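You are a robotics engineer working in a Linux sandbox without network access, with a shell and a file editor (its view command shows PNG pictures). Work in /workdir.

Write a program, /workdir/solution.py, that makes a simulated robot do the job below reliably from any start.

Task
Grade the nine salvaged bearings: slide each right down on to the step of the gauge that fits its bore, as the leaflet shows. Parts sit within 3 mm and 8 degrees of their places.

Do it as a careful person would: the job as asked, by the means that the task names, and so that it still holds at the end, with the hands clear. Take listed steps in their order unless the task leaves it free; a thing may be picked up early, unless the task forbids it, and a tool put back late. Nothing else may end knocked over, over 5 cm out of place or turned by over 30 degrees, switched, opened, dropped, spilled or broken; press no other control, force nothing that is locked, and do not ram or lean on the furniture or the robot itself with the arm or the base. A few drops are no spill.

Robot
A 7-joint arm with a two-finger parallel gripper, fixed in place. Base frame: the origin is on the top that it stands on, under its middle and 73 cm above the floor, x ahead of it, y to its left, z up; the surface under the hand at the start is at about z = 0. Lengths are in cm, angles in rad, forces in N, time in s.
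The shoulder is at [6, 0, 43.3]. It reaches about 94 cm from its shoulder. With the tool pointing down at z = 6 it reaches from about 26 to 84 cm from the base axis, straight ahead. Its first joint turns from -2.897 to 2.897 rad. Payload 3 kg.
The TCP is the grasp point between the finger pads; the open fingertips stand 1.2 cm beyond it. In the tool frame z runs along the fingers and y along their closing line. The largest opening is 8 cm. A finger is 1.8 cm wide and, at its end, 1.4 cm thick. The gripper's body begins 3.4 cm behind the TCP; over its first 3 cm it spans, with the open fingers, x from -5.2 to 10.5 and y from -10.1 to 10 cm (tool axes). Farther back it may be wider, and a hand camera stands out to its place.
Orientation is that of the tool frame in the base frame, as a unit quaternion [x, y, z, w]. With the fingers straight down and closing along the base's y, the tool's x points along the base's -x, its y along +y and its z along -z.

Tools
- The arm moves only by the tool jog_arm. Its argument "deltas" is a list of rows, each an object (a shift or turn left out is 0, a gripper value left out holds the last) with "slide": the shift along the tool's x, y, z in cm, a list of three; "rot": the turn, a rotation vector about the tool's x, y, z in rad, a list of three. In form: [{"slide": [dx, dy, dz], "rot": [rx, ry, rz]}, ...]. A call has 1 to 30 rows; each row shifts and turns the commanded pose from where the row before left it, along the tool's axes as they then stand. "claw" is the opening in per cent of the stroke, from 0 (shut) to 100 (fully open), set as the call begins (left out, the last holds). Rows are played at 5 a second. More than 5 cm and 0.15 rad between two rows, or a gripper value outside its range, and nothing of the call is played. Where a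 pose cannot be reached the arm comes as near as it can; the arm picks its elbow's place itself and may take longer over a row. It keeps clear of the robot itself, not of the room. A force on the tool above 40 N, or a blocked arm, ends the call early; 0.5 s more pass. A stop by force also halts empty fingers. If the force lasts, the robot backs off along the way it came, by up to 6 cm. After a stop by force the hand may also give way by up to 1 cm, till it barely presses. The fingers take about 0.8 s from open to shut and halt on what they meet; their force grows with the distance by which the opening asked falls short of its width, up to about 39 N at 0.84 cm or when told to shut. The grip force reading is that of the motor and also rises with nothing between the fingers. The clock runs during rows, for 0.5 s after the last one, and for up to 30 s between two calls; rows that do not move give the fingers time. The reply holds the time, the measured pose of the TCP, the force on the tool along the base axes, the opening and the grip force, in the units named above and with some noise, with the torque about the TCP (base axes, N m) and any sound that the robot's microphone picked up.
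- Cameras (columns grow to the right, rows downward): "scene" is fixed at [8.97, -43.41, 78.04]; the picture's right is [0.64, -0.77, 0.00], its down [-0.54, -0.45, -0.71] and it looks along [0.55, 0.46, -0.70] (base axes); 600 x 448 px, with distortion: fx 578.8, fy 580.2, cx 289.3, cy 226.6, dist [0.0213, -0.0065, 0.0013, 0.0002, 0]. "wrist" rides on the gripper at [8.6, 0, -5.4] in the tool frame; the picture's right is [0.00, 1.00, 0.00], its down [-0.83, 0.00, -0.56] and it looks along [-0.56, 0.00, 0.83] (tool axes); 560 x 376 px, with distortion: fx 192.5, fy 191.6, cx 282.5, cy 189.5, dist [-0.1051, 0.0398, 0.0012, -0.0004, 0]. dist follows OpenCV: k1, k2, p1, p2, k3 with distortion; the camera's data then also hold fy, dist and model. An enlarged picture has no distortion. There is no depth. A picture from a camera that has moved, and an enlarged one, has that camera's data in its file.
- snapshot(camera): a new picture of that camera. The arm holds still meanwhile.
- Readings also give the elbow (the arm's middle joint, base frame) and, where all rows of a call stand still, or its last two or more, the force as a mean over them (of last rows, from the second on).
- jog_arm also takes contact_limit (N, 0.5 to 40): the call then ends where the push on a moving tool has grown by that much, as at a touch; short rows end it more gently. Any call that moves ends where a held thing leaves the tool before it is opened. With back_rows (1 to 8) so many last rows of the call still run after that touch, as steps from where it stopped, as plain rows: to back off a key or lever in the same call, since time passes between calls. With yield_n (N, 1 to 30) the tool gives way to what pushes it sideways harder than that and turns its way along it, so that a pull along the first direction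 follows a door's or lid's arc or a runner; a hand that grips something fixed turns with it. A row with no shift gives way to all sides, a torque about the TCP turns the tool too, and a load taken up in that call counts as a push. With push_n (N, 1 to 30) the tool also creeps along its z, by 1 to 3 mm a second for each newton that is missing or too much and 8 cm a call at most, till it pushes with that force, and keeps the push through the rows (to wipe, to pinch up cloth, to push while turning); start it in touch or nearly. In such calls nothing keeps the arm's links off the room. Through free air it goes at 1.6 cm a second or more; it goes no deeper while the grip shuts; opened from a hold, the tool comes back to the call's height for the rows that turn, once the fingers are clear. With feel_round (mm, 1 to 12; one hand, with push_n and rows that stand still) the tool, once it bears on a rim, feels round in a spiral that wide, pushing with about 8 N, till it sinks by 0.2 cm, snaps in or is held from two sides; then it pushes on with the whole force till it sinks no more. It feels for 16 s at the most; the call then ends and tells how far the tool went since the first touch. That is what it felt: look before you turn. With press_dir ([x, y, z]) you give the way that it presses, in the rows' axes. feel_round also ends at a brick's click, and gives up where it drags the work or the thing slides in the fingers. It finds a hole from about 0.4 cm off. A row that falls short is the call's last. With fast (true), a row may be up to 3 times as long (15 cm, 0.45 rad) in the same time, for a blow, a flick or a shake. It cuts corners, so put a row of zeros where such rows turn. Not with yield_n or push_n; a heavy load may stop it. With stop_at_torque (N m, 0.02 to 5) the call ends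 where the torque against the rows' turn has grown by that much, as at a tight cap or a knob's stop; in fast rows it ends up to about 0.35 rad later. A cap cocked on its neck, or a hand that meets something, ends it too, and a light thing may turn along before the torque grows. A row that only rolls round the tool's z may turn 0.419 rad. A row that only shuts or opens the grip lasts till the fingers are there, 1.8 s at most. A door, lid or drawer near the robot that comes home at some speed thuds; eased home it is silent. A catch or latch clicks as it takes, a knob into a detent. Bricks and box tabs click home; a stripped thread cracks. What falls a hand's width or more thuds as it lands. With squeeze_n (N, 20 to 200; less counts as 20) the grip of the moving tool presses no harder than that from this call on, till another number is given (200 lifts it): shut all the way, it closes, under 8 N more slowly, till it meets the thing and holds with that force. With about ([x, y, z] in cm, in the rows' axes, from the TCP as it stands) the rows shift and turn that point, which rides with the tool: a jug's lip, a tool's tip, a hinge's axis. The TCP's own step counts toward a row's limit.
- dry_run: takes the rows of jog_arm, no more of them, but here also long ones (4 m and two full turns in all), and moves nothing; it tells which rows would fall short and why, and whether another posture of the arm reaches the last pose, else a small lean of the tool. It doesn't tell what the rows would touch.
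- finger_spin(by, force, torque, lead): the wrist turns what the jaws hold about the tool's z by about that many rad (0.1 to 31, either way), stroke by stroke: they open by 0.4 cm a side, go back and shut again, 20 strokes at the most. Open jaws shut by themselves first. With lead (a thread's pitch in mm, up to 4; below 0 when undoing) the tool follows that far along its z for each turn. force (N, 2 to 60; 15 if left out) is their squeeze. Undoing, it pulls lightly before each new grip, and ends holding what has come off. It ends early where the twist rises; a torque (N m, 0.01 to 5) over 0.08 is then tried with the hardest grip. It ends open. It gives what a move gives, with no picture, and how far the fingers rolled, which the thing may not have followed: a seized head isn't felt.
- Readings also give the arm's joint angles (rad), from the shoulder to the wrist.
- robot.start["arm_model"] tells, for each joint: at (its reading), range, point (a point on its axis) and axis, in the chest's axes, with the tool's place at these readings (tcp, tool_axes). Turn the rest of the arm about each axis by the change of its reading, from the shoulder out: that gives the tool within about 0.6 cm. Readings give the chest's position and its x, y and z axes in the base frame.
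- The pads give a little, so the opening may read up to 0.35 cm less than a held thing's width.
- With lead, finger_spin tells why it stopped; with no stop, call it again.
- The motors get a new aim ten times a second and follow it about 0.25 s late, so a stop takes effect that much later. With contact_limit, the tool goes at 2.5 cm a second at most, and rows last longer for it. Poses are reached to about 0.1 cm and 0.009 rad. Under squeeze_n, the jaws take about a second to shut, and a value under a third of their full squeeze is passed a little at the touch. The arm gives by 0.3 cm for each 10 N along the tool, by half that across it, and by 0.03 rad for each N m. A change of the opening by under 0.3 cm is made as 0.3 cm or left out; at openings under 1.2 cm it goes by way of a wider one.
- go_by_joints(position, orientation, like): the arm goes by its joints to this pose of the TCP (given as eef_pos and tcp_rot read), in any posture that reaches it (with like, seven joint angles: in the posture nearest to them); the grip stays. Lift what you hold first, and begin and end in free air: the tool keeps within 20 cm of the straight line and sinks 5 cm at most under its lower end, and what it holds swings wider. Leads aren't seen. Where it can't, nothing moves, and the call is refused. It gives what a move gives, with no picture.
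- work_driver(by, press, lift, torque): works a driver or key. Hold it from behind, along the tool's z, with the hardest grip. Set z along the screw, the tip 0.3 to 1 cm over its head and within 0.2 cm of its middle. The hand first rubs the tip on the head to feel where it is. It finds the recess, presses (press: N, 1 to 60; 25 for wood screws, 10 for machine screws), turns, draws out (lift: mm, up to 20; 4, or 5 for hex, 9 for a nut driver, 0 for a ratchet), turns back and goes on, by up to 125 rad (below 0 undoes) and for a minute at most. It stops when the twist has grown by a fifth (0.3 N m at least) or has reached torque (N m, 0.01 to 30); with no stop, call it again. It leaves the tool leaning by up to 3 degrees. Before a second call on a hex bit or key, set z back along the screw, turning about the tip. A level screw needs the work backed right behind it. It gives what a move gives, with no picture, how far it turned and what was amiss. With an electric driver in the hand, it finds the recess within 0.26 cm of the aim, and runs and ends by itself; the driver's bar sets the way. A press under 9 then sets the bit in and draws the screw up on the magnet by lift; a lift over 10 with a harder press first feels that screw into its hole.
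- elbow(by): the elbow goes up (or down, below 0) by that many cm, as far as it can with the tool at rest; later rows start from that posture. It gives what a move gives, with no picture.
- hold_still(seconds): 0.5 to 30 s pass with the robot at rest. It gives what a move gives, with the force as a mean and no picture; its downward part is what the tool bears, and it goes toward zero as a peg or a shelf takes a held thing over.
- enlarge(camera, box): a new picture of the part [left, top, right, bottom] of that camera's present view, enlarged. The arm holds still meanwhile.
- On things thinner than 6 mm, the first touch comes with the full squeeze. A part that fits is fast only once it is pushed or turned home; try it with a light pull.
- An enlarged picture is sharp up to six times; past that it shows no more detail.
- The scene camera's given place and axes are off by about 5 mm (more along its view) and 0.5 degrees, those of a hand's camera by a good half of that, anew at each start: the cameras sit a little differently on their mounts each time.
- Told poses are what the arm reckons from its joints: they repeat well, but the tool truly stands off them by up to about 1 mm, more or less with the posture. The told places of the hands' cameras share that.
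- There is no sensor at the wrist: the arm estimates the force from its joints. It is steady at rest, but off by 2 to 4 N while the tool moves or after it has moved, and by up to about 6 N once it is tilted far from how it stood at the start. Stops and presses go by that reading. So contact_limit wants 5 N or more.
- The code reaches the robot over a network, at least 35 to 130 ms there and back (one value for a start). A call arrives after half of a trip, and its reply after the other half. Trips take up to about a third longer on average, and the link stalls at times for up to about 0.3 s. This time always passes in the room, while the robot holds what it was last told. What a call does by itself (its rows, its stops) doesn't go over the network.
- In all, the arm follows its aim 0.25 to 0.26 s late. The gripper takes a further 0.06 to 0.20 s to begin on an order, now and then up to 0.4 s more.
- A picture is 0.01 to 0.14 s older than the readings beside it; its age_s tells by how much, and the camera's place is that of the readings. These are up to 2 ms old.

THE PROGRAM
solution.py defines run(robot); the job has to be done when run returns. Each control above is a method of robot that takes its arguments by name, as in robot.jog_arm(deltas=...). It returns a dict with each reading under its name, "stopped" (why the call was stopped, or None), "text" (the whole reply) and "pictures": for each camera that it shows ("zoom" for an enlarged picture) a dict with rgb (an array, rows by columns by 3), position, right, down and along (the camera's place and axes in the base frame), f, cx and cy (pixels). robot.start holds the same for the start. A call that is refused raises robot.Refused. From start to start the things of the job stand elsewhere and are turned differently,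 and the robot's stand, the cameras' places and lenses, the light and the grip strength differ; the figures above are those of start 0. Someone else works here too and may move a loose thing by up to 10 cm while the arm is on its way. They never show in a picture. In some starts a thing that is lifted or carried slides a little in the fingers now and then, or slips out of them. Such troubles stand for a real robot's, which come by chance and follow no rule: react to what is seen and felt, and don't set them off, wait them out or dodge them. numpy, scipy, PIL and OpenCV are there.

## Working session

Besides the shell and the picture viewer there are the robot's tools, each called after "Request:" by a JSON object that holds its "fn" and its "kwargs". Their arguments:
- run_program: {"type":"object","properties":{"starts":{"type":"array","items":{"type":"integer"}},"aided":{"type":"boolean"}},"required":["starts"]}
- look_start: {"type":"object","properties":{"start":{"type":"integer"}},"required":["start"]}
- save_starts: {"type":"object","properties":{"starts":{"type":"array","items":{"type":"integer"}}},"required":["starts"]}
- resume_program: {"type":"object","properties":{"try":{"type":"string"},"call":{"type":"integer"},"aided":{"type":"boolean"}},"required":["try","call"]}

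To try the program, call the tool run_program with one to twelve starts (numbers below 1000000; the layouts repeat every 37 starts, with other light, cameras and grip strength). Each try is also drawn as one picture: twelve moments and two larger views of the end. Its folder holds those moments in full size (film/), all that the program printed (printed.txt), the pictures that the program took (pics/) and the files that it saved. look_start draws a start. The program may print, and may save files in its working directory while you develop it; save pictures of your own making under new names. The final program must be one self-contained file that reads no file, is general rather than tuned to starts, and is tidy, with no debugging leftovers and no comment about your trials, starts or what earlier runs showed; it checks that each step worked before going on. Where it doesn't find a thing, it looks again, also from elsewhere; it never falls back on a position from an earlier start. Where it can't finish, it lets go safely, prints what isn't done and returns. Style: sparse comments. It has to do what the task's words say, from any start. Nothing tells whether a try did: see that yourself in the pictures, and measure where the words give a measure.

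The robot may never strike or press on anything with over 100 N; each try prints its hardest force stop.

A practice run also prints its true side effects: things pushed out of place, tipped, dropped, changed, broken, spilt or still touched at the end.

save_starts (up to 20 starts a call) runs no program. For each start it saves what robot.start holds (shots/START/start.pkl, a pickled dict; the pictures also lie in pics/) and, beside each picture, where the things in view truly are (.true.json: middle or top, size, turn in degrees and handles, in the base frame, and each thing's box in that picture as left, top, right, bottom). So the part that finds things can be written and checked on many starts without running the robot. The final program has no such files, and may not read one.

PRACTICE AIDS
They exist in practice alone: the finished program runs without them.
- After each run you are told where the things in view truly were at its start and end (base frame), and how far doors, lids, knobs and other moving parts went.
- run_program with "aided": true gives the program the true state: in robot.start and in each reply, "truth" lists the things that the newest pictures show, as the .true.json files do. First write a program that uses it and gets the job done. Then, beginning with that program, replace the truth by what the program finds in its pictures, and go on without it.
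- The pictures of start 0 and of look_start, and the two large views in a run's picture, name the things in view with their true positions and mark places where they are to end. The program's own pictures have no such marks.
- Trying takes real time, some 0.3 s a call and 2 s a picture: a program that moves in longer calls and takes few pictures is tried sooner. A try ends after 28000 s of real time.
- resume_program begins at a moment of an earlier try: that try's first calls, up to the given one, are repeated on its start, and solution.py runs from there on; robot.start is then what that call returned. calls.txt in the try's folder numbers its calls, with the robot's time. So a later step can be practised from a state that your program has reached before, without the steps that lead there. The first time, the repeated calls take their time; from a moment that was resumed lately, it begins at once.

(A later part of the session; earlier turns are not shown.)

```bash
cd /workdir/dev; cat p2_vision.py
```

```text
class Picture:
    def __init__(self, data, mount=np.zeros(6), offset=0):
        self.data = data
        self.rgb = cv2.GaussianBlur(np.asarray(data['rgb'], np.float32), (0, 0), 0.8)
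        self.size = np.array(self.rgb.shape[1::-1])
        self.focal = np.array([data['f'], data.get('fy', data['f'])])
        self.centre = np.array([data['cx'], data['cy']])
        self.told_position = np.array(data['position'], float) - offset
        self.told_axes = turn(rotvec(np.stack([data['right'], data['down'], data['along']], 1)))
        self.remount(mount)

    def remount(self, mount):
        self.position = self.told_position + self.told_axes @ mount[:3]
        self.axes = self.told_axes @ turn(mount[3:])

    def tool(self):
        axes = self.told_axes @ CAMERA.axes.T
        return Pose(self.told_position - axes @ CAMERA.position, axes)

    def project(self, points):
        rays = (points - self.position) @ self.axes
        xy = np.clip(rays[..., :2] / np.maximum(rays[..., 2:], 1e-6), -9, 9)
        if self.data.get('dist') is not None:
            k1, k2, p1, p2, k3 = self.data['dist']
            x, y = xy[..., 0], xy[..., 1]
            r = x * x + y * y
            gain = 1 + r * (k1 + r * (k2 + r * k3))
            xy = np.stack([x * gain + 2 * p1 * x * y + p2 * (r + 2 * x * x),
                           y * gain + 2 * p2 * x * y + p1 * (r + 2 * y * y)], -1)
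        return xy * self.focal + self.centre

    def shows(self, pixels, border=3):
        return ((pixels >= border) & (pixels < self.size - 1 - border)).all(-1)

    def scale(self, point):
        return self.focal[0] / np.maximum((point - self.position) @ self.axes[:, 2], 1.0)

    def sample(self, pixels, image=None):
        pixels = pixels.astype(np.float32)
        return cv2.remap(self.rgb if image is None else image, pixels[..., 0], pixels[..., 1],
                         cv2.INTER_LINEAR, borderMode=cv2.BORDER_REPLICATE)

    def across(self, points, tangents):
        pixels = self.project(points)
        along = unit(self.project(points + 0.01 * tangents) - pixels)
        return pixels, along[..., ::-1] * [1, -1]

    def edges(self, pixels, normals, reach):
        """Offset and strength of the best edge within reach along each normal."""
        steps = span(reach + 1, 0.5)
        line = self.sample(pixels[:, None] + steps[:, None] * normals[:, None])
        slope = np.linalg.norm(line[:, 2:] - line[:, :-2], axis=2)
        left, mid, right = slope[:, :-2], slope[:, 1:-1], slope[:, 2:]
        steps = steps[2:-2]
        merit = np.sqrt(mid) * ((mid >= left) & (mid > right)) * np.exp(-(steps / reach) ** 2)
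        best = np.arange(len(pixels)), merit.argmax(1)
        bend = np.minimum(left[best] - 2 * mid[best] + right[best], -1e-6)
        offset = steps[best[1]] + np.clip(0.25 * (left[best] - right[best]) / bend, -0.5, 0.5)
        return offset, mid[best] * (merit[best] > 0) * self.shows(pixels)

    def edge_match(self, pixels, normals, width):
        """How well each row of points lies on edges, from 0 to 1."""
        step = self.sample(pixels + width * normals) - self.sample(pixels - width * normals)
        return (np.sqrt(np.minimum(np.linalg.norm(step, axis=-1) / 80, 1)) * self.shows(pixels)).mean(-1)


def fit_edges(picture, model, guess, reaches, stiffness):
    """Fit parameters to the picture's edges. model(x) gives points and their tangents; the stiffness pulls x to 0."""
    x = np.array(guess, float)
    for reach in reaches:
        pixels, normals = picture.across(*model(x))
        offset, strength = picture.edges(pixels, normals, reach)
        effect = np.array([((picture.project(model(x + d)[0]) - pixels) * normals).sum(1) for d in 1e-4 * np.eye(len(x))]) / 1e-4
        weight = 1.0 * (strength > 3.5)
        for _ in range(6):
            step = np.linalg.solve(effect * weight @ effect.T + stiffness, effect @ (weight * offset) - stiffness @ x)
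            weight = (strength > 3.5) / np.hypot(1, (offset - step @ effect) / 0.4)
        x += step
    return x


def on_edges(picture, points, tangents):
    pixels, normals = picture.across(points, tangents)
    offset, strength = picture.edges(pixels, normals, 2.5)
    return (strength > 3.5) * np.exp(-(offset / 0.9) ** 2)


def outline_pairs(corners, margin, count):
    """Points just inside and just outside a rectangle's sides."""
    inside, outside = [], []
    for i in range(4):
        a, b, c = corners[i], corners[(i + 1) % 4], corners[(i + 2) % 4]
        line = a + np.linspace(0.1, 0.9, count)[:, None] * (b - a)
        inside.append(line + margin * unit(c - b))
        outside.append(line - margin * unit(c - b))
    return np.concatenate(inside), np.concatenate(outside)


def rectangle(size):
    return size * np.array([[-1, -1, 1], [1, -1, 1], [1, 1, 1], [-1, 1, 1]])


def outline_scores(pictures, corners, contrast, poses, margin, count):
    points = np.concatenate(outline_pairs(corners, margin, count))
    scores = []
    for chunk in np.array_split(poses, len(poses) // 4000 + 1):
        world = points @ turn(chunk[:, 2:] * UP).transpose(0, 2, 1) + (chunk * [1, 1, 0])[:, None]
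        total, seen = 0, 0
        for picture in pictures:
            pixels = picture.project(world)
            inside, outside = np.split(np.log(picture.sample(pixels) + 5), 2, axis=1)
            valid = np.logical_and(*np.split(picture.shows(pixels), 2, axis=1))
            total = total + np.tanh(contrast(inside - outside)) * valid
            seen = seen + valid
        scores.append((total / np.maximum(seen, 1)).mean(1))
    return np.concatenate(scores)


def fit_outline(pictures, corners, contrast, poses, step, finest):
    """The pose of a flat rectangle, refined from the best of these, and its score."""
    scores = partial(outline_scores, pictures, corners, contrast)
    moves = grid(*[span(3, 1)] * 3) / [1, 1, np.abs(corners[:, 0]).max()]
    best = poses[scores(poses, step, 8).argsort()[-5:]]
    while step > finest:
        step /= 2
        best = np.array([tries[scores(tries, 1.5 * step, 16).argmax()] for tries in best[:, None] + step * moves])
    return max(zip(best, scores(best, 1.0, 16)), key=lambda fit: fit[1])


def green_on_orange(change):
    return np.minimum((change[..., 1] - change[..., 0]) / 0.2, -change[..., 0] / 0.3)


def orange_on_wood(change):
    return (change[..., 0] + change[..., 1] - change[..., 2]) / 0.4


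def white_on_room(change):
    return np.minimum(change[..., 2], change[..., 1]) / 0.6


def find_plate(picture):
    poses = grid(span(90, 2), span(90, 2), np.radians(np.arange(0, 180, 10)))
    poses = poses[picture.shows(picture.project(poses * [1, 1, 0] + PLATE[2] * UP))]
    poses = poses[np.abs(np.hypot(poses[:, 0], poses[:, 1]) - 55) < 35]
    if not len(poses):
        return None, 0.0
    return fit_outline([picture], rectangle(PLATE), green_on_orange, poses, 2.0, 0.2)


def find_leaflet(pictures, gauge):
    beside = grid(span(22, 2), np.arange(18, 44, 2.0), np.radians(span(30, 5)))
    poses = np.c_[placed(gauge, beside * [1, 1, 0])[:, :2], beside[:, 2] + gauge[2]]
    return fit_outline(pictures, LEAFLET_FACE, white_on_room, poses, 2.0, 0.15)


def find_board(pictures, gauge):
    poses = gauge + grid(span(10, 1), span(10, 1), np.radians(span(10, 2)))
    return fit_outline(pictures, rectangle(BOARD), orange_on_wood, poses, 1.0, 0.1)


def post_edges(post, foot, camera, load=0):
    """The chamfers' circles that the camera can see with so many bearings on the post, relative to its foot."""
    out = spokes(40)
    radii, tops = STEP_RADII[post], STEP_TOPS[post]
    eye = camera - foot
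    points, tangents = [], []
    for step in range(max(load, 1), 4):
        flat = out * (radii[step] - CHAMFER) + tops[step] * UP
        rim = out * radii[step] + (tops[step] - CHAMFER) * UP
        facing = (unit(out + UP) * unit(eye - rim)).sum(1)
        for circle, seen in (flat, np.abs(facing - 0.1) > 0.15), (rim, facing > 0.25):
            for above in range(step + 1, 4):
                for z in np.linspace(tops[above - 1], tops[above], 6):
                    crossing = circle + (eye - circle) * ((z - circle[0, 2]) / (eye[2] - circle[0, 2]))
                    seen = seen & (np.linalg.norm(crossing[:, :2], axis=1) > radii[above] + 0.03)
            points.append(circle[seen])
            tangents.append(np.cross(UP, out)[seen])
    return np.concatenate(points), np.concatenate(tangents)


def locate_post(picture, post, load, foot, search, depth):
    """The post's foot and the fit's score. It is sought so far across and along the line of sight."""
    points, tangents = post_edges(post, foot, picture.position, load)
    normals = picture.across(points + foot, tangents)[1]
    sight = tip_to(unit(picture.position - foot - 7 * UP))
    pixel = 1 / picture.scale(foot + 7 * UP)
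    shifts = grid(span(search, 2 * pixel), span(search, 2 * pixel), span(depth, 0.3)) @ sight.T
    scores = [picture.edge_match(picture.project(points + foot + chunk[:, None]), normals, 1.2)
              for chunk in np.array_split(shifts, len(shifts) // 4000 + 1)]
    start = foot + shifts[np.concatenate(scores).argmax()]
    points, tangents = post_edges(post, start, picture.position, load)
    stiffness = sight * [0.01, 0.01, (0.03 + depth) ** -3] @ sight.T
    found = foot + fit_edges(picture, lambda x: (points + foot + x, tangents), start - foot, (3, 2, 2), stiffness)
    return found, on_edges(picture, points + found, tangents).mean()


def calibrate(sightings, gauge):
    """From (picture, post, foot) sightings: the camera's error on its mount, the gauge's pose, and each misfit in cm."""
    seen = []
    for picture, post, foot in sightings:
        points = post_edges(post, foot, picture.position)[0][::6]
        seen.append((points, picture.project(points + foot), picture.scale(foot + 7.5 * UP)))

    def misfits(x):
        for (picture, post, _), (points, pixels, scale) in zip(sightings, seen):
            picture.remount(x[:6])
            yield (picture.project(points + placed(x[6:], POST_PLACES[post])) - pixels).ravel() / scale / np.sqrt(len(points))

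    def residuals(x):
        return np.concatenate([*misfits(x), 0.025 * x[:3] / 0.3, 0.025 * x[3:6] / 0.006])

    x = least_squares(residuals, np.r_[np.zeros(6), gauge], x_scale='jac').x
    return x[:6], x[6:], np.array([np.linalg.norm(misfit) for misfit in misfits(x)])


def face_radii(kind):
    """Edges on a bearing's face: the outer rim, the seal's two borders and the bore's rim."""
    race = 0.207 * (kind.outer - kind.bore)
    return np.array([kind.outer - 0.06, kind.outer - race, kind.bore + race, kind.bore + 0.06])


def face_edges(kind, top, normal, count=48):
    frame = np.swapaxes(tip_to(normal), -1, -2)
    out = spokes(count)
    points = (face_radii(kind)[:, None, None] * out).reshape(-1, 3)
    return top[..., None, :] + points @ frame, np.tile(out[:, [1, 0, 2]] * [-1, 1, 0], (4, 1)) @ frame


def has_colour(picture, kind, tops, normals):
    band = face_radii(kind)[1:3].mean() * spokes(24) @ tip_to(normals).transpose(0, 2, 1)
    red, green, blue = np.log(picture.sample(picture.project(tops[:, None] + band)) + 5).transpose(2, 0, 1)
    colours = np.select([np.median(red - green, 1) > 0.48, np.median(blue - green, 1) > 0.04], ['red', 'blue'], 'black')
    return colours == kind.colour


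def fit_ring(picture, guess, reaches):
    kind, frame = guess.kind, tip_to(guess.normal)

    def pose(x):
        return guess.top + x[:3], unit(frame @ [x[3], x[4], 1])

    top, normal = pose(fit_edges(picture, lambda x: face_edges(kind, *pose(x)), np.zeros(5), reaches, np.diag([1, 1, 1, 20, 20])))
    rim, outer, inner, bore = on_edges(picture, *face_edges(kind, top, normal)).reshape(4, -1).mean(1)
    valid = angle(normal, picture.position - top) < 1.2 and has_colour(picture, kind, top[None], normal[None])[0]
    return Ring(kind, top, normal, valid * (0.7 * np.sqrt(outer * inner) + 0.3 * np.sqrt(rim * bore)))


def wall_match(picture, ring):
    """How much of the ring's lower rim shows where it should; this tells a lean from its mirror image."""
    out = spokes(48) @ tip_to(ring.normal).T
    rim = ring.top - (ring.kind.width - 0.06) * ring.normal + ring.kind.outer * out
    facing = (out * unit(picture.position - rim)).sum(1) > 0.15
    return 2 * (on_edges(picture, rim, np.cross(ring.normal, out)) * facing).mean()


def find_ellipses(picture):
    """Ellipses along the zero crossings of band-passed brightness and colour."""
    red, green, blue = np.log(picture.rgb + 12).transpose(2, 0, 1)
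    found = []
    for channel in green, red - green, blue - red:
        for fine, wide in (0.6, 2.5), (1.2, 7.0):
            band = cv2.GaussianBlur(channel, (0, 0), fine) - cv2.GaussianBlur(channel, (0, 0), wide)
            for level in -0.04, 0.04:
                contours = cv2.findContours((band > level).astype(np.uint8), cv2.RETR_LIST, cv2.CHAIN_APPROX_NONE)[0]
                for contour in contours:
                    n = len(contour)
                    if n < 28:
                        continue
                    pieces = [(0, n)] + [(i * n // 6, n // 2) for i in range(6) if n >= 80]
                    pieces += [(i * n // 8, n // 4) for i in range(8) if n >= 200]
                    for first, length in pieces:
                        arc = np.roll(contour[:, 0], -first, 0)[:length].astype(np.float32)
                        (x, y), (a, b), tilt = cv2.fitEllipse(arc)
                        if not 8 < max(a, b) < picture.size[0] or min(a, b) < 0.33 * max(a, b) or length < 0.6 * (a + b):
                            continue
                        cos, sin = np.cos(np.radians(tilt)), np.sin(np.radians(tilt))
                        axes = np.array([[cos, -sin], [sin, cos]])
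                        miss = np.hypot(*((arc - [x, y]) @ axes / [a, b]).T).std() * min(a, b)
                        if miss < 0.45 + 0.004 * max(a, b):
                            found.append((miss / np.sqrt(length), np.array([x, y]), axes * [a / 2, b / 2]))
                            if length == n:
                                break
    ellipses, kept = [], np.zeros((0, 3))
    for _, middle, shape in sorted(found, key=lambda item: item[0]):
        key = np.r_[middle, np.linalg.norm(shape)]
        if (np.linalg.norm(kept - key, axis=1) > 0.8 + 0.02 * key[2]).all():
            ellipses.append((middle, shape))
            kept = np.r_[kept, key[None]]
    return ellipses


def circle_poses(picture, middle, shape):
    """The two circles of radius 1 that look like this ellipse: (centre seen from the camera, normal)."""
    to_unit = np.linalg.inv(shape) @ np.c_[np.diag(picture.focal), picture.centre - middle]
    (neg, low, high), axes = np.linalg.eigh(to_unit.T @ to_unit - np.outer(UP, UP))
    a, b = np.sqrt(max(high - low, 0) / (high - neg)), np.sqrt((low - neg) / (high - neg))
    poses = []
    for sign in 1, -1:
        normal = sign * a * axes[:, 2] + b * axes[:, 0]
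        centre = (sign * a * neg * axes[:, 2] + b * high * axes[:, 0]) / np.sqrt(-neg * high)
        centre = centre * np.sign(centre[2])
        poses.append((picture.axes @ centre, picture.axes @ normal * -np.sign(normal @ centre)))
    return poses


def look_alike(picture, a, b):
    """Whether two rings would be one and the same in this picture."""
    sizes = [ring.kind.outer / np.linalg.norm(ring.top - picture.position) for ring in (a, b)]
    return (a.kind.colour == b.kind.colour and abs(np.log(sizes[0] / sizes[1])) < 0.15
            and angle(a.top - picture.position, b.top - picture.position) < 0.5 * sizes[0])


def find_rings(picture, kinds, doubt):
    """Bearings of these kinds in the picture, best first. doubt(ring) tells how far a pose is from a possible one."""
    circles = [pose for ellipse in find_ellipses(picture) for pose in circle_poses(picture, *ellipse)]
    if not circles:
        return []
    centres, normals = map(np.array, zip(*circles))
    guesses = []
    for kind in kinds:
        for radius in face_radii(kind)[:3]:
            tops = picture.position + radius * centres
            widths = np.maximum(1.0, 0.04 * picture.scale(tops))[:, None, None]
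            scores = picture.edge_match(*picture.across(*face_edges(kind, tops, normals, 24)), widths)
            likely = (scores > 0.3) & (tops[:, 2] > -2) & has_colour(picture, kind, tops, normals)
            guesses += [Ring(kind, tops[i], normals[i], scores[i]) for i in np.flatnonzero(likely)]
    rings, tried = [], []
    for guess in sorted(guesses, key=lambda ring: -ring.score):
        distance = np.linalg.norm(guess.top - picture.position)
        if any(ring.score > 0.8 and angle(ring.top - picture.position, guess.top - picture.position) * distance
               < guess.kind.bore and not look_alike(picture, ring, guess) for ring in rings):
            continue
        alike = [g for g in tried if g.kind == guess.kind and look_alike(picture, g, guess)]
        if len(alike) > 3 or sum(angle(g.normal, guess.normal) < 0.2 for g in alike) > 1 or doubt(guess) > 0.3 + 0.08 * distance:
            continue
        tried.append(guess)
        ring = fit_ring(picture, guess, (3, 3, 2, 2))
        if ring.score > 0.5 and doubt(ring) < 0.3 + 0.02 * distance:
            rings.append(ring)
    return sorted(rings, key=lambda ring: angle(ring.normal, UP) + doubt(ring) - 10 * ring.score - 2 * wall_match(picture, ring))
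```

```bash
cd /workdir/dev; cat p4_plan.py; cat debug.py; cat build.sh; cat x_drop2.py
```

```text
HEADINGS = np.radians(np.arange(-180, 180, 15))
PITCHES = np.radians(np.arange(-10, 86, 5))


def opening_for(kind, aside=0.0):
    return 2 * (kind.outer + abs(aside)) + 1.1


@cache
def grasped(kind, pitch):
    """The bearing in the tool frame, gripped so that the pads end just above its underside."""
    axes = hand_axes(0.0, pitch)
    corner = axes @ [-0.9 * np.sign(pitch), 0, 1.2]
    top = [max(corner[0] - 0.3, 0), 0, corner[2] - 0.15 + kind.width]
    return Ring(kind, top @ axes, UP @ axes, 1)


def way_in(goal, along_fingers):
    """Standoff, knee and goal of a grasp; the way in is plumb or along the fingers."""
    knee = shifted(goal, 1.8 * UP)
    return [shifted(knee, 6 * (-goal.axes[:, 2] if along_fingers else UP)), knee, goal]


def square_grasp(ring, option):
    """A grasp across the bearing. If the hand comes down aside of it, the closing fingers draw it to their middle."""
    heading, pitch, along_fingers, aside = option
    axes = tip_to(ring.normal) @ hand_axes(heading, pitch)
    return way_in(Pose(ring.top - axes @ (grasped(ring.kind, pitch).top + [0, aside, 0]), axes), along_fingers)


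def skew_grasp(ring, option):
    """A grasp by two opposite points of the rims, for a leaning bearing that leaves no room for a square one."""
    heading, pitch, along_fingers, _, roll = option
    axes = turn(heading * UP) @ turn([roll, 0, 0]) @ hand_axes(0.0, pitch)
    kind, normal = ring.kind, ring.normal @ axes
    contact = kind.outer * unit([0, 1, 0] - normal[1] * normal) + np.sign(normal[1]) * kind.width / 2 * normal
    inside = np.array([abs(contact[0]) - 0.65, 0, 0.95 - abs(contact[2])])
    return way_in(Pose(middle_of(ring) - axes @ inside, axes), along_fingers)


def adjusted_grasp(plan, old, new):
    """The plan's poses, carried along from the old ring to the new one."""
    goal, change = plan.poses[-1], tip_to(new.normal) @ tip_to(old.normal).T
    return way_in(Pose(new.top + change @ (goal.position - old.top), change @ goal.axes), plan.option[2])


def stand_in(held, normal):
    """A bearing that faces this way and whose underside is level with the held one's lowest point."""
    low = ((underside(held) - middle_of(held)) @ normal).min()
    return held._replace(top=middle_of(held) + (low + held.kind.width) * normal, normal=normal)


def carrying(held, heading, top):
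    """The tool pose that holds the bearing level with its top there."""
    axes = turn(heading * UP) @ tip_to(TOOL_DOWN @ held.normal).T @ TOOL_DOWN
    return Pose(top - axes @ held.top, axes)


def placing_poses(held, top, clear, option):
    """Standoff (with the place in the camera's view), hover and goal for bringing the bearing's top there."""
    heading, short = option
    hover = carrying(held, heading, np.r_[top[:2], clear + 0.8 + held.kind.width])
    ahead = -turn(heading * UP)[:, 0]
    camera = ahead @ hover.axes @ (CAMERA.position - held.top)
    back = max(min(camera, 6.5), camera + 1.65 * (held.kind.outer - camera) + 2)
    return [shifted(hover, 1.3 * UP - back * ahead), hover, carrying(held, heading, top + short * UP)]


def stacked(poses):
    return Pose(*map(np.array, zip(*poses)))


def along(poses):
    """Closely spaced poses on the lines between poses that share their axes."""
    return stacked([Pose(position, a.axes) for a, b in zip(poses, poses[1:]) for position in
                    np.linspace(a.position, b.position, int(np.linalg.norm(b.position - a.position) / 0.9) + 2)])


class Planner:
    def __init__(self, arm, world):
        self.arm, self.world = arm, world
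        self.failed_grasps = []

    def hand_room(self, poses, points, skip=None):
        cloud = poses.position[:, None] + points[:, :3] @ poses.axes.transpose(0, 2, 1)
        ground, rest = self.world.room(cloud, points[:, 3], skip)
        return ground, np.minimum(rest, self.world.to_tips(poses))

    def arm_room(self, joints):
        _, pivots, hinges = self.arm.forward(joints)
        elbow, wrist, side = pivots[:, 3], pivots[:, 5], 6 * hinges[:, 5]
        balls = [wrist + share * (elbow - wrist) for share in (0, 0.2, 0.4)] + [wrist + side, wrist - side]
        return np.minimum(*self.world.room(np.stack(balls, 1), 6.0))

    def hidden(self, pose, target, radius):
        """How far the stand or the leaflet come into the camera's view of the target."""
        eye = pose.position + pose.axes @ CAMERA.position
        share = np.linspace(0.2, 1, 17)
        line = target + share[:, None] * (eye - target)
        return max((radius * (1 - share) - self.world.to_tall(line) - 1).max(), 0)

    def ranked(self, options, lines, costs, judge):
        """Plans for the reachable options, cheapest first. judge(option, poses) adds to the cost and may be slow."""
        joints, strain = self.arm.solve(stacked([poses[-1] for poses in lines]))
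        first, more = self.arm.solve(stacked([poses[0] for poses in lines]), joints)
        costs = costs + strain + 0.5 * more + 0.1 * np.abs(first - self.arm.joints).sum(1)
        costs[np.minimum(self.arm_room(joints), self.arm_room(first)) < 0] = np.inf
        queue = sorted((cost, False, i) for i, cost in enumerate(costs))
        while queue and queue[0][0] < np.inf:
            cost, judged, i = heapq.heappop(queue)
            if judged:
                yield Plan(cost, options[i], first[i], lines[i])
            else:
                heapq.heappush(queue, (cost + judge(options[i], lines[i]), True, i))

    def views(self, target, direction, distance, points):
        options = grid(HEADINGS, np.radians([5, 20, 35, 50, 65]), np.radians([3, 20]))
        heading, pitch, rise = options.T
        axes = hand_axes(heading, pitch)
        sights = np.einsum('nij,nj->ni', axes @ CAMERA.axes, np.c_[0 * rise, -np.sin(rise), np.cos(rise)])
        lines = [[Pose(*pose)] for pose in zip(target - distance * sights - axes @ CAMERA.position, axes)]

        def judge(option, poses):
            if min(self.hand_room(stacked(poses), points)) < 1.2:
                return np.inf
            return self.hidden(poses[0], target, 5)

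        return self.ranked(options, lines, 5 * angle(-sights, direction) + 0.5 * rise, judge)

    def grasp_cost(self, ring, option, poses):
        kind, goal, (along_fingers, aside) = ring.kind, poses[-1], option[2:4]
        line, points = along(poses), hand_points(opening_for(kind, aside))
        if np.min(self.hand_room(stacked([goal]), points, kind)) < 0.05:
            return np.inf
        ground, rest = self.hand_room(line, points, kind)
        own = disc_distance(line.position[:, None] + points[:, :3] @ goal.axes.T, ring.top, ring.normal, kind.outer, kind.width)
        on_post = np.linalg.norm((self.world.feet() - ring.top)[:, :2], axis=1).min() < kind.outer
        if ground.min() < 0.05 or rest.min() < 0.05 or own.min() < 0.25 or on_post and along_fingers:
            return np.inf
        if aside and not self.can_draw(ring, aside, goal):
            return np.inf
        repeats = sum(np.linalg.norm(goal.position - failed.position) < 1 and np.linalg.norm(goal.axes - failed.axes) < 0.5
                      for failed in self.failed_grasps)
        return 3 * max(0.9 - rest.min(), 0) + 2 * self.hidden(poses[0], ring.top, kind.outer) + 3 * repeats

    def can_draw(self, ring, aside, goal):
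        """Whether the closing fingers and the bearing between them have a free way."""
        for share in 0.3, 0.65, 1:
            rim = underside(ring) + ring.kind.width / 2 * ring.normal - share * aside * goal.axes[:, 1]
            room = self.hand_room(stacked([goal]), hand_points(opening_for(ring.kind, (1 - share) * aside)), ring.kind)
            if np.min(room) < 0.05 or min(self.world.room(rim, 0.0, ring.kind)) < -0.2:
                return False
        return True

    def square_grasps(self, ring):
        kind = ring.kind
        options = grid(HEADINGS, PITCHES, [0, 1], np.array([0, -0.5, 0.5]) * (8 - opening_for(kind)))
        onward = {}

        def judge(option, poses):
            cost, pitch = self.grasp_cost(ring, option, poses), option[1]
            if cost < np.inf and pitch not in onward:
                plan = next(self.seatings(grasped(kind, pitch)), None)
                onward[pitch] = 20 if plan is None else 0.5 * plan.cost
            return cost + onward.get(pitch, 0)

        lines = [square_grasp(ring, option) for option in options]
        slope = np.abs([poses[0].axes[2, 1] for poses in lines])
        liked = np.radians(45 if kind.step == 1 else 35)
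        costs = 2 * np.abs(options[:, 1] - liked) + 0.4 * options[:, 2] + 2 * (options[:, 3] != 0) + 3 * slope
        return self.ranked(options, lines, costs, judge)

    def skew_grasps(self, ring):
        options = grid(HEADINGS, PITCHES[2:14], [0, 1], [0], np.radians(span(15, 7.5)))
        lines = [skew_grasp(ring, option) for option in options]
        skew = np.abs([poses[0].axes[:, 1] @ ring.normal for poses in lines])
        return self.ranked(options, lines, np.where(skew < 0.5, 8 * skew, np.inf), partial(self.grasp_cost, ring))

    def grasps(self, ring):
        yield from islice(self.square_grasps(ring), 15)
        yield from self.skew_grasps(ring)

    def placings(self, held, top, clear):
        options = grid(HEADINGS, [0, 0.5, 1.0])

        def judge(option, poses):
            ground, rest = self.hand_room(along(poses), hand_points(opening_for(held.kind)), held.kind)
            if ground.min() < 0 or rest.min() < 0.05:
                return np.inf
            return 3 * max(0.45 - rest.min(), 0)

        return self.ranked(options, [placing_poses(held, top, clear, option) for option in options], 4 * options[:, 1], judge)

    def seatings(self, held):
        return self.placings(held, self.world.seat(held.kind).top, STEP_TOPS[held.kind.post, 3])

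    def detours(self, joints):
        """The posture itself and higher ones to get there from."""
        tool = self.arm.forward(joints[None])[0]
        rises = np.array([[2.5], [5], [8], [12], [18], [27]]) * UP
        raised, strain = self.arm.solve(Pose(tool.position + rises, np.repeat(tool.axes, 6, 0)), np.tile(joints, (6, 1)))
        high = np.array([joints[0], -0.05, 0, 2.2, 0, 0.9, joints[6]])
        return [joints, *raised[strain < np.inf], *[joints + share * (high - joints) for share in (0.35, 0.7, 1)]]

    def straightened(self, joints):
        """Postures between the same ends that keep the tool on a line and its tilt steady, or None."""
        position, axes = self.arm.forward(joints)[0]
        share = np.linspace(0, 1, len(joints))[:, None]
        swing = np.diff(np.unwrap(heading_of(axes))).sum() * UP
        rest = rotvec(axes[0].T @ turn(-swing) @ axes[-1])
        line = Pose(position[0] + share * (position[-1] - position[0]), turn(share * swing) @ axes[0] @ turn(share * rest))
        joints, strain = self.arm.solve(line, joints)
        return joints if strain.max() < np.inf and np.abs(np.diff(joints[1:], axis=0)).max(initial=0) < 0.3 else None

    def route(self, goal, points, straight):
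        """Tool poses on a clear way to this posture, or None."""
        ends = np.array([self.arm.joints, goal])

        def survey(joints):
            tool = self.arm.forward(joints)[0]
            return tool, np.minimum(np.minimum(*self.hand_room(tool, points)), self.arm_room(joints))

        end_tools, end_rooms = survey(ends)

        @cache
        def leg(a, b):
            joints = np.linspace(a, b, int(np.abs(np.subtract(b, a)) @ [36, 36, 18, 24, 12, 12, 6]) + 2)
            joints = self.straightened(joints) if straight else joints
            if joints is None:
                return None
            tool, room = survey(joints)
            away = np.linalg.norm(tool.position[:, None] - end_tools.position, axis=2)
            clear = (room >= np.minimum((end_rooms - 0.15 + 0.15 * away).min(1), 2.2)).all()
            return thinned([Pose(*pose) for pose in zip(*tool)]) if clear else None

        count = 5 if straight else None
        ways = np.array([[ends[0], a, b, goal] for a, b in product(self.detours(ends[0])[:count], self.detours(goal)[:count])])
        for way in ways[np.linalg.norm(np.diff(ways, axis=1) * [2, 2, 1, 2, 1, 1, 0.5], axis=2).sum(1).argsort()]:
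            steps = [(tuple(a), tuple(b)) for a, b in zip(way, way[1:]) if (a != b).any()]
            if all(leg(*step) for step in steps):
                return [pose for step in steps for pose in leg(*step)]
        return None


def thinned(poses):
    """As few of these poses as make rows of full length, and a halt at the last."""
    kept = [poses[0]]
    for pose, following in zip(poses[1:], poses[2:]):
        if (np.linalg.norm(following.position - kept[-1].position) > 4
                or np.linalg.norm(rotvec(following.axes @ kept[-1].axes.T)) > 0.13):
            kept.append(pose)
    return kept[1:] + [poses[-1]] * 2


import pickle, time, traceback
np.set_printoptions(precision=2, suppress=True, linewidth=200)
LOG = []
LIMIT = 3000
T0 = time.time()
TRUTH = {}
NPIC = [0]
def _wrap(owner, name, show):
    f = getattr(owner, name) if not isinstance(owner, dict) else owner[name]
    def g(*a, **k):
        t = time.process_time()
        r = f(*a, **k)
        try:
            m = show(r, *a, **k)
            if m is not None: print('  [%4.0f %.1f] %s:' % (time.time() - T0, time.process_time() - t, name), m, flush=True)
        except Exception: traceback.print_exc()
        return r
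    if isinstance(owner, dict): owner[name] = g
    else: setattr(owner, name, g)
def _err(ring):
    t = TRUTH.get(ring.kind.name + ' bearing')
    c = ring.top - ring.kind.width / 2 * ring.normal
    s = '%s %.2f c %s tilt %.1f' % (ring.kind.name, ring.score, c, np.degrees(angle(ring.normal, UP)))
    return s if t is None else s + ' ERR %s/%s' % (c - t['centre'], t['tilt'])
def _perr(p, name):
    t = TRUTH.get(name)
    if p is None: return None
    return np.r_[p[:2], np.degrees(p[2])] if t is None else ('ERR', np.r_[p[:2] - t['centre'][:2], (np.degrees(p[2]) - t['yaw'] + 180) % 360 - 180])
class Spy:
    def __init__(s, robot):
        s.r = robot; s.start = robot.start; s.Refused = robot.Refused
        for t in robot.start.get('truth') or []: TRUTH[t['name']] = t
    def __getattr__(s, n):
        def f(**k):
            if time.time() - T0 > LIMIT: raise KeyError('watchdog')
            r = getattr(s.r, n)(**k)
            for t in r.get('truth') or []: TRUTH[t['name']] = t
            if r.get('pictures'): NPIC[0] += 1; next(iter(r['pictures'].values()))['n'] = NPIC[0]
            if r.get('stopped'): print('    STOP', n, r['stopped'][:90], r.get('eef_pos'), r.get('force'), r.get('width'))
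            if 'would fall short' in r: print('    DRY', r['would fall short'])
            extra = [k for k in r if k not in s.start and k not in ('truth', 'would fall short', 'mean force') and not k.startswith('joints') and r[k] != '']
            if extra: print('    EXTRA', {k: r[k] for k in extra})
            return r
        return f
G = globals()
_n = lambda p: '#%s' % p.data.get('n')
_wrap(G, 'find_plate', lambda r, p: (_n(p), _perr(r[0], 'bearing gauge'), round(float(r[1]), 2)))
_wrap(G, 'find_leaflet', lambda r, *a: (_perr(r[0], 'leaflet'), round(float(r[1]), 2)))
_wrap(G, 'find_board', lambda r, *a: (_perr(r[0], 'bearing board'), round(float(r[1]), 2)))
def _lp(r, p, post, load, foot, *a):
    LOG.append(('post', p.data.get('n'), p.position, p.axes, post, foot, a, r)); return '%s post %d shift %s score %.2f' % (_n(p), post, r[0] - foot, r[1])
_wrap(G, 'locate_post', _lp)
_wrap(G, 'calibrate', lambda r, *a: (r[0][:3], 1000 * r[0][3:], _perr(r[1], 'bearing gauge'), 10 * r[2]))
def _fr(r, p, kinds, pl):
    best = {}
    for x in r: best.setdefault(x.kind, x)
    LOG.append(('rings', p.data.get('n'), p.position, p.axes, [k.name for k in kinds], pl.__name__, [(x.kind.name, x.top, x.normal, x.score) for x in r], dict(TRUTH)))
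    return _n(p) + ' ' + pl.__name__ + ''.join('\n        ' + _err(x) for x in best.values())
_wrap(G, 'find_rings', _fr)
_wrap(Job, 'go', lambda r, j, *a: 'cost %.1f opt %s at %s q %s plan-q %s' % (r.cost, np.degrees(r.option), j.arm.pose.position, j.arm.joints, j.arm.joints - r.joints))
_wrap(Job, 'measure_held', lambda r, j: 'top %s pitch %.1f roll %.1f w %.2f' % (j.held.top, np.degrees(np.arctan2(j.held.normal[0], -j.held.normal[2])), np.degrees(j.held.normal[1]), j.arm.width))
_wrap(Job, 'grade', lambda r, j, k: '======== %s %s %s' % (k.name, k in j.world.seated, TRUTH.get(k.name + ' bearing', {}).get('centre')))
_run = run
def run(robot):
    try: _run(Spy(robot))
    except Exception: traceback.print_exc(file=__import__('sys').stdout)
    for _ in range(28): print(' ' * 100)
    pickle.dump(LOG, open('log.pkl', 'wb'))
#!/bin/bash
cd /workdir/dev
python3 - "$@" <<'P'
import sys
parts=[open(f).read().strip('\n') for f in ('p1_base.py','p2_vision.py','p3_world.py','p4_plan.py','p5_job.py')]
s='\n\n\n'.join(parts)+'\n'
if 'debug' in sys.argv: s+=open('debug.py').read()
for a in sys.argv[1:]:
    if a.endswith('.py'): s+=open(a).read()
open('../solution.py','w').write(s); compile(s,'solution.py','exec'); print(s.count('\n'),'lines')
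P

LIMIT = 5000
_slide = Job.slide_on
_dropped = set()
def slide_on(self, kind):
    rng = np.random.default_rng(int(abs(self.world.gauge[0]) * 1e5) + KINDS.index(kind))
    if kind in _dropped or rng.random() > 0.6:
        return _slide(self, kind)
    _dropped.add(kind)
    self.measure_held()
    self.go(self.planner.seatings(self.held))
    self.move([shifted(self.arm.aim, 1.5 * UP)])
    here = ring_in_base(self.held, self.arm.aim).top
    post = kind.post if rng.random() < 0.4 else rng.integers(3); off = rng.uniform(0, kind.bore + 0.3) * spokes(36)[rng.integers(36)]
    spot = self.world.feet()[post] + off + (here[2] - rng.uniform(0, 2)) * UP
    self.move([shifted(self.arm.aim, (spot - here) * [1, 1, 0])] + [shifted(self.arm.aim, spot - here)] * 2)
    d = 0 * UP
    self.arm.move([shifted(self.arm.aim, i * d) for i in (1, 2, 3)], claw=claw_for(opening_for(kind)))
    self.robot.hold_still(seconds=1.5)
    self.world.last_seen[kind] = self.arm.pose.position * [1, 1, 0]
    self.held = None
    raise Retry('NOTE dropped at %s' % local(self.world.gauge, spot))
Job.slide_on = slide_on
_pick = Job.pick
def pick(self, kind):
    r = self.world.loose[kind]
    if kind in _dropped: print('   NOTE pick', kind.name, 'local', local(self.world.gauge, middle_of(r)), 'tilt %.0f' % np.degrees(angle(r.normal, UP)), 'score %.2f' % r.score)
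    return _pick(self, kind)
Job.pick = pick
```

```bash
cd /workdir/runs/022_start56; grep -n "dropped at \[ 8.55" printed.txt; awk '/dropped at \[ 8.55/{f=1} f{print; n++} n>60{exit}' printed.txt; cat ../../dev/t_view.py; cat ../../dev/t_why.py
```

```text
214:small black bearing: NOTE dropped at [ 8.55  0.37 12.2 ]
small black bearing: NOTE dropped at [ 8.55  0.37 12.2 ]
  [ 915 0.4] go: cost 0.5 opt [ 0. 35.  3.] at [67.22  6.85 19.57] q [ 0.11  0.9  -0.03  1.28  0.07  1.57  0.07] plan-q [ 0.02 -0.   -0.04  0.    0.03 -0.   -0.01]
  [ 920 1.9] find_rings: #66 doubt
        small black 0.90 c [61.45  7.07  7.91] tilt 4.4 ERR [-0.05  0.07 -0.09]/0
  [ 924 0.4] go: cost 0.8 opt [45. 35.  3.] at [73.04  9.02 19.51] q [ 0.24  1.09 -0.02  0.94 -0.29  1.64 -0.5 ] plan-q [-0.02  0.    0.04 -0.01 -0.03  0.01  0.01]
  [ 927 1.7] find_rings: #67 doubt
        small black 0.88 c [61.47  7.04  7.97] tilt 0.8 ERR [-0.03  0.04 -0.03]/0
  [ 931 0.4] go: cost 0.6 opt [15. 35.  3.] at [58.52  6.44 19.63] q [ 0.16  0.63 -0.02  1.76 -0.06  1.36 -0.09] plan-q [ 0.01 -0.   -0.01  0.    0.    0.   -0.  ]
  [ 939 3.7] find_rings: #68 doubt
        small black 0.75 c [61.39  6.99  8.15] tilt 1.3 ERR [-0.11 -0.01  0.15]/0
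  [ 946 0.5] go: cost 1.0 opt [75. 35.  3.] at [70.45 26.5  19.6 ] q [ 0.47  1.08  0.08  0.97 -0.48  1.56 -0.67] plan-q [-0.08  0.    0.15 -0.01 -0.12  0.03  0.04]
  [ 949 1.3] find_rings: #69 doubt
        small black 0.59 c [62.61 31.63  2.24] tilt 25.5 ERR [ 1.11 24.63 -5.76]/0
  [ 954 0.5] go: cost 0.6 opt [30. 35.  3.] at [57.93 23.84 19.55] q [ 0.37  0.75  0.09  1.55 -0.1   1.46 -0.02] plan-q [-0.08  0.    0.1  -0.   -0.06  0.01  0.04]
  [ 964 3.5] find_rings: #70 doubt
        small black 0.51 c [54.   30.15  1.21] tilt 47.5 ERR [-7.5  23.15 -6.79]/0
  [ 969 0.4] go: cost 0.9 opt [45. 35.  3.] at [73.1  -7.03 19.54] q [ 0.06  0.98 -0.07  1.16 -0.35  1.47 -0.66] plan-q [-0.    0.   -0.   -0.    0.01 -0.   -0.  ]
  [ 971 0.4] find_rings: #71 doubt
  [ 975 0.4] go: cost 0.6 opt [-15.  35.   3.] at [ 58.61 -12.56  19.62] q [-0.12  0.66 -0.14  1.71  0.09  1.39 -0.04] plan-q [ 0.13  0.   -0.14 -0.    0.08 -0.   -0.06]
  [ 977 0.8] find_rings: #72 doubt
  [ 985 0.4] go: cost 1.6 opt [-180.    5.    3.] at [65.22  6.85 20.04] q [-0.27  0.5   0.37  2.1  -0.38  0.52 -2.76] plan-q [-0.39  0.04  0.38 -0.01 -0.36  0.04  0.25]
  [ 993 2.9] find_rings: #73 doubt
        small black 0.79 c [61.4   7.05  7.95] tilt 0.9 ERR [-0.1   0.05 -0.05]/0
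   NOTE pick small black local [8.43 0.55 7.95] tilt 0 score 0.79
  [1006 3.8] go: cost 0.9 opt [15. 35.  0.  0.] at [61.49  7.04 16.94] q [ 0.33  0.78 -0.22  1.6   0.08  1.39 -0.18] plan-q [ 0.18  0.02 -0.21 -0.01  0.14  0.01 -0.09]
  [1009 1.1] find_rings: #74 doubt
        small black 0.89 c [61.47  7.03  7.96] tilt 1.1 ERR [-0.03  0.03 -0.04]/0
  [1012 0.4] go: cost 0.8 opt [ 0. 20. 20.] at [69.48  6.99 18.29] q [ 0.3   0.81 -0.26  1.49  0.23  1.22 -0.03] plan-q [ 0.21  0.02 -0.26 -0.01  0.2   0.02 -0.12]
  [1015 0.8] find_rings: #75 doubt
        small black 0.91 c [61.42  7.03  7.92] tilt 1.6 ERR [-0.08  0.03 -0.08]/0
small black bearing: it is not where it was seen
  [1018 0.5] go: cost 0.5 opt [15. 35.  3.] at [66.9   8.52 19.54] q [ 0.32  0.91 -0.23  1.28  0.1   1.57 -0.17] plan-q [ 0.15  0.01 -0.22  0.01  0.15 -0.   -0.08]
  [1021 1.4] find_rings: #76 doubt
        small black 0.91 c [61.43  7.    7.86] tilt 4.6 ERR [-0.07 -0.   -0.14]/0
  [1024 0.4] go: cost 0.7 opt [45. 35.  3.] at [73.13  9.05 19.55] q [ 0.34  1.1  -0.21  0.95 -0.14  1.62 -0.56] plan-q [ 0.08  0.01 -0.16 -0.    0.12 -0.01 -0.05]
  [1029 1.7] find_rings: #77 doubt
        small black 0.88 c [61.49  7.04  7.98] tilt 0.4 ERR [-0.01  0.04 -0.02]/0
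  [1033 0.5] go: cost 0.7 opt [15. 35.  3.] at [58.5   6.43 19.62] q [ 0.37  0.64 -0.26  1.76  0.07  1.36 -0.18] plan-q [ 0.22  0.02 -0.25  0.    0.13  0.   -0.09]
  [1037 2.7] find_rings: #78 doubt
        small black 0.77 c [61.41  7.01  8.05] tilt 1.3 ERR [-0.09  0.01  0.05]/0
  [1041 0.8] find_rings: #79 doubt
        small black 0.93 c [61.45  7.04  7.97] tilt 0.2 ERR [-0.05  0.04 -0.03]/0
  [1044 0.5] go: cost 1.0 opt [75. 35.  3.] at [70.43 26.5  19.6 ] q [ 0.57  1.08 -0.11  0.98 -0.33  1.53 -0.72] plan-q [ 0.02 -0.   -0.04  0.    0.03 -0.   -0.01]
  [1048 1.3] find_rings: #80 doubt
        small black 0.60 c [62.56 31.67  2.16] tilt 25.5 ERR [ 1.06 24.67 -5.84]/0
  [1053 0.6] go: cost 0.6 opt [30. 35.  3.] at [57.98 23.84 19.61] q [ 0.56  0.75 -0.14  1.55  0.04  1.46 -0.12] plan-q [ 0.1   0.   -0.13 -0.    0.08  0.   -0.05]
  [1061 3.7] find_rings: #81 doubt
        small black 0.51 c [44.76 29.42  1.59] tilt 47.8 ERR [-16.74  22.42  -6.41]/0
  [1066 0.5] go: cost 0.9 opt [45. 35.  3.] at [73.05 -6.99 19.61] q [ 0.18  0.99 -0.26  1.17 -0.21  1.44 -0.73] plan-q [ 0.12  0.01 -0.19  0.01  0.15 -0.03 -0.07]
  [1068 0.3] find_rings: #82 doubt
  [1070 0.5] go: cost 0.6 opt [-15.  35.   3.] at [ 58.57 -12.55  19.61] q [ 0.08  0.7  -0.37  1.7   0.22  1.41 -0.13] plan-q [ 0.32  0.04 -0.37 -0.    0.21  0.02 -0.15]
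  [1072 0.7] find_rings: #83 doubt
  [1078 0.5] go: cost 1.6 opt [-180.    5.    3.] at [65.24  7.01 20.08] q [-0.26  0.5   0.36  2.1  -0.35  0.52 -2.78] plan-q [-0.38  0.03  0.37 -0.01 -0.33  0.04  0.23]
  [1083 2.6] find_rings: #84 doubt
        small black 0.80 c [61.42  7.03  7.95] tilt 0.8 ERR [-0.08  0.03 -0.05]/0
   NOTE pick small black local [8.45 0.53 7.95] tilt 0 score 0.80
  [1100 4.0] go: cost 0.9 opt [15. 35.  0.  0.] at [61.39  7.03 16.9 ] q [ 0.37  0.78 -0.27  1.61  0.1   1.38 -0.19] plan-q [ 0.21  0.02 -0.26  0.    0.17 -0.   -0.1 ]
  [1104 1.2] find_rings: #85 doubt
        small black 0.89 c [61.46  7.02  7.95] tilt 0.8 ERR [-0.04  0.02 -0.05]/0
  [1107 0.5] go: cost 0.8 opt [ 0. 20. 20.] at [69.48  7.07 18.3 ] q [ 0.31  0.81 -0.27  1.49  0.24  1.23 -0.03] plan-q [ 0.22  0.02 -0.28 -0.01  0.2   0.02 -0.12]
  [1110 0.6] find_rings: #86 doubt
from rl import *
R=Run(sys.argv[1]); ims=[]
for n in map(int,sys.argv[2:]):
    p=R.pic(n); e=R.entry(n)[0]
    im=cv2.resize(np.ascontiguousarray(p.data['rgb'][:,:,::-1]),None,fx=1,fy=1)
    if e[0]=='rings' and e[6]:
        name,top,normal,sc=e[6][0]; k=[k for k in KINDS if k.name==name][0]
        im=draw(p,face_edges(k,top,normal,24)[0],im=im)
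    cv2.putText(im,str(n),(5,20),0,0.6,(255,255,0),2); ims.append(im)
while len(ims)%3: ims.append(ims[0]*0)
cv2.imwrite('/tmp/v.png',np.vstack([np.hstack(ims[i:i+3]) for i in range(0,len(ims),3)]))
from t_plan import *
def table(arm,w,P,r):
  k=r.kind
  for af in (0,1):
    print('along fingers',af)
    for pitch in range(-30,91,10):
      line=''
      for h in range(-180,180,15):
        opt=(np.radians(h),np.radians(pitch),af); poses=square_grasp(r,opt)
        L=along(poses); pts=hand_points(opening_for(k))
        cloud=L.position[:,None]+pts[:,:3]@poses[0].axes.T
        g=(w.to_ground(cloud)-pts[:,3]).min(); pa=w.to_parts(cloud,pts[:,3],k).min(); st=(w.to_stand(cloud)-0.5-pts[:,3]).min(); lf=(w.to_leaflet(cloud)-1-pts[:,3]).min()
        own=disc_distance(cloud,r.top,r.normal,k.outer,k.width).min()
        j,strain=arm.solve(stacked(poses[-1:])); j0,s0=arm.solve(stacked(poses[:1]),j)
        c=('g' if g<0.05 else '')+('p' if pa<0.05 else '')+('S' if st<0.05 else '')+('L' if lf<0.05 else '')+('o' if own<0.25 else '')+('R' if not np.isfinite(strain[0]+s0[0]) else '')+('A' if min(P.arm_room(j)[0],P.arm_room(j0)[0])<0 else '')
        line+='%-6s'%(c or '..')
      print('%3d'%pitch,line)
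  print('    '+''.join('%-6d'%h for h in range(-180,180,15)))
if __name__=='__main__':
  s=int(sys.argv[1]); k=KINDS[int(sys.argv[2])]
  arm,w,P=setup(s)
  for o in KINDS[:KINDS.index(k)]: w.loose.pop(o,None); w.seated.append(o)
  r=w.loose[k]; print(r, w.leaflet, w.gauge)
  table(arm,w,P,r)
```

```bash
cd /workdir/dev; cat rl.py util.py | head -90; cp -r /workdir/dev /workdir/dev_bak5 2>/dev/null; ls /workdir/runs | wc -l
```

```text
import pickle,glob,sys,time
from util import load
from mont import mont
exec(''.join(open('/workdir/dev/'+f).read() for f in ('p1_base.py','p2_vision.py','p3_world.py','p4_plan.py')))
np.set_printoptions(precision=3,suppress=True,linewidth=200)
class Run:
    def __init__(s,name):
        s.dir=sorted(glob.glob(f'/workdir/runs/{name}*'))[0]
        s.files=sorted(glob.glob(s.dir+'/pics/*.png'),key=lambda f:int(f.split('/')[-1].split('_')[0]))[2:]
        try: s.log=pickle.load(open(s.dir+'/log.pkl','rb'))
        except Exception: s.log=[]
    def entry(s,n): return [e for e in s.log if e[1]==n]
    def pic(s,n):
        p=Picture(load(s.files[n-1])); e=s.entry(n)
        if e: p.position,p.axes=e[0][2],e[0][3]
        return p
def draw(p,pts,k=1,col=(0,255,0),im=None):
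    if im is None: im=cv2.resize(np.ascontiguousarray(p.data['rgb'][:,:,::-1]),None,fx=k,fy=k,interpolation=cv2.INTER_CUBIC)
    for u in p.project(pts): cv2.circle(im,tuple(np.round(((u+.5)*k-.5)*16).astype(int)),12,col,-1,cv2.LINE_AA,4)
    return im
import numpy as np, cv2, json, pickle, glob
def load(path):
    p=json.load(open(path[:-4]+'.json'))
    for k in ('position','right','down','along','dist'):
        if k in p: p[k]=np.array(p[k],float)
    p['rgb']=cv2.imread(path)[:,:,::-1].copy()
    return p
def proj(p,X):
    X=np.asarray(X,float)-p['position']
    z=X@p['along']; x=X@p['right']/z; y=X@p['down']/z
    if 'dist' in p:
        k1,k2,p1,p2,k3=p['dist']; r=x*x+y*y; g=1+r*(k1+r*(k2+r*k3))
        x,y=x*g+2*p1*x*y+p2*(r+2*x*x), y*g+p1*(r+2*y*y)+2*p2*x*y
    return np.stack([p['f']*x+p['cx'],p.get('fy',p['f'])*y+p['cy']],-1)
def ortho(p,x0,x1,y0,y1,z,s):
    xs=np.arange(x0,x1,1/s); ys=np.arange(y1,y0,-1/s)
    X,Y=np.meshgrid(xs,ys); uv=proj(p,np.stack([X,Y,np.full_like(X,z)],-1)).astype(np.float32)
    return cv2.remap(p['rgb'],uv[...,0],uv[...,1],cv2.INTER_LINEAR)
def truth(s):
    T={}
    for c in ('scene','wrist'):
        for t in json.load(open(f'/workdir/shots/{s}/pics/000_{c}.true.json'))['things']: T[t['name']]=t
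    return T
89
```

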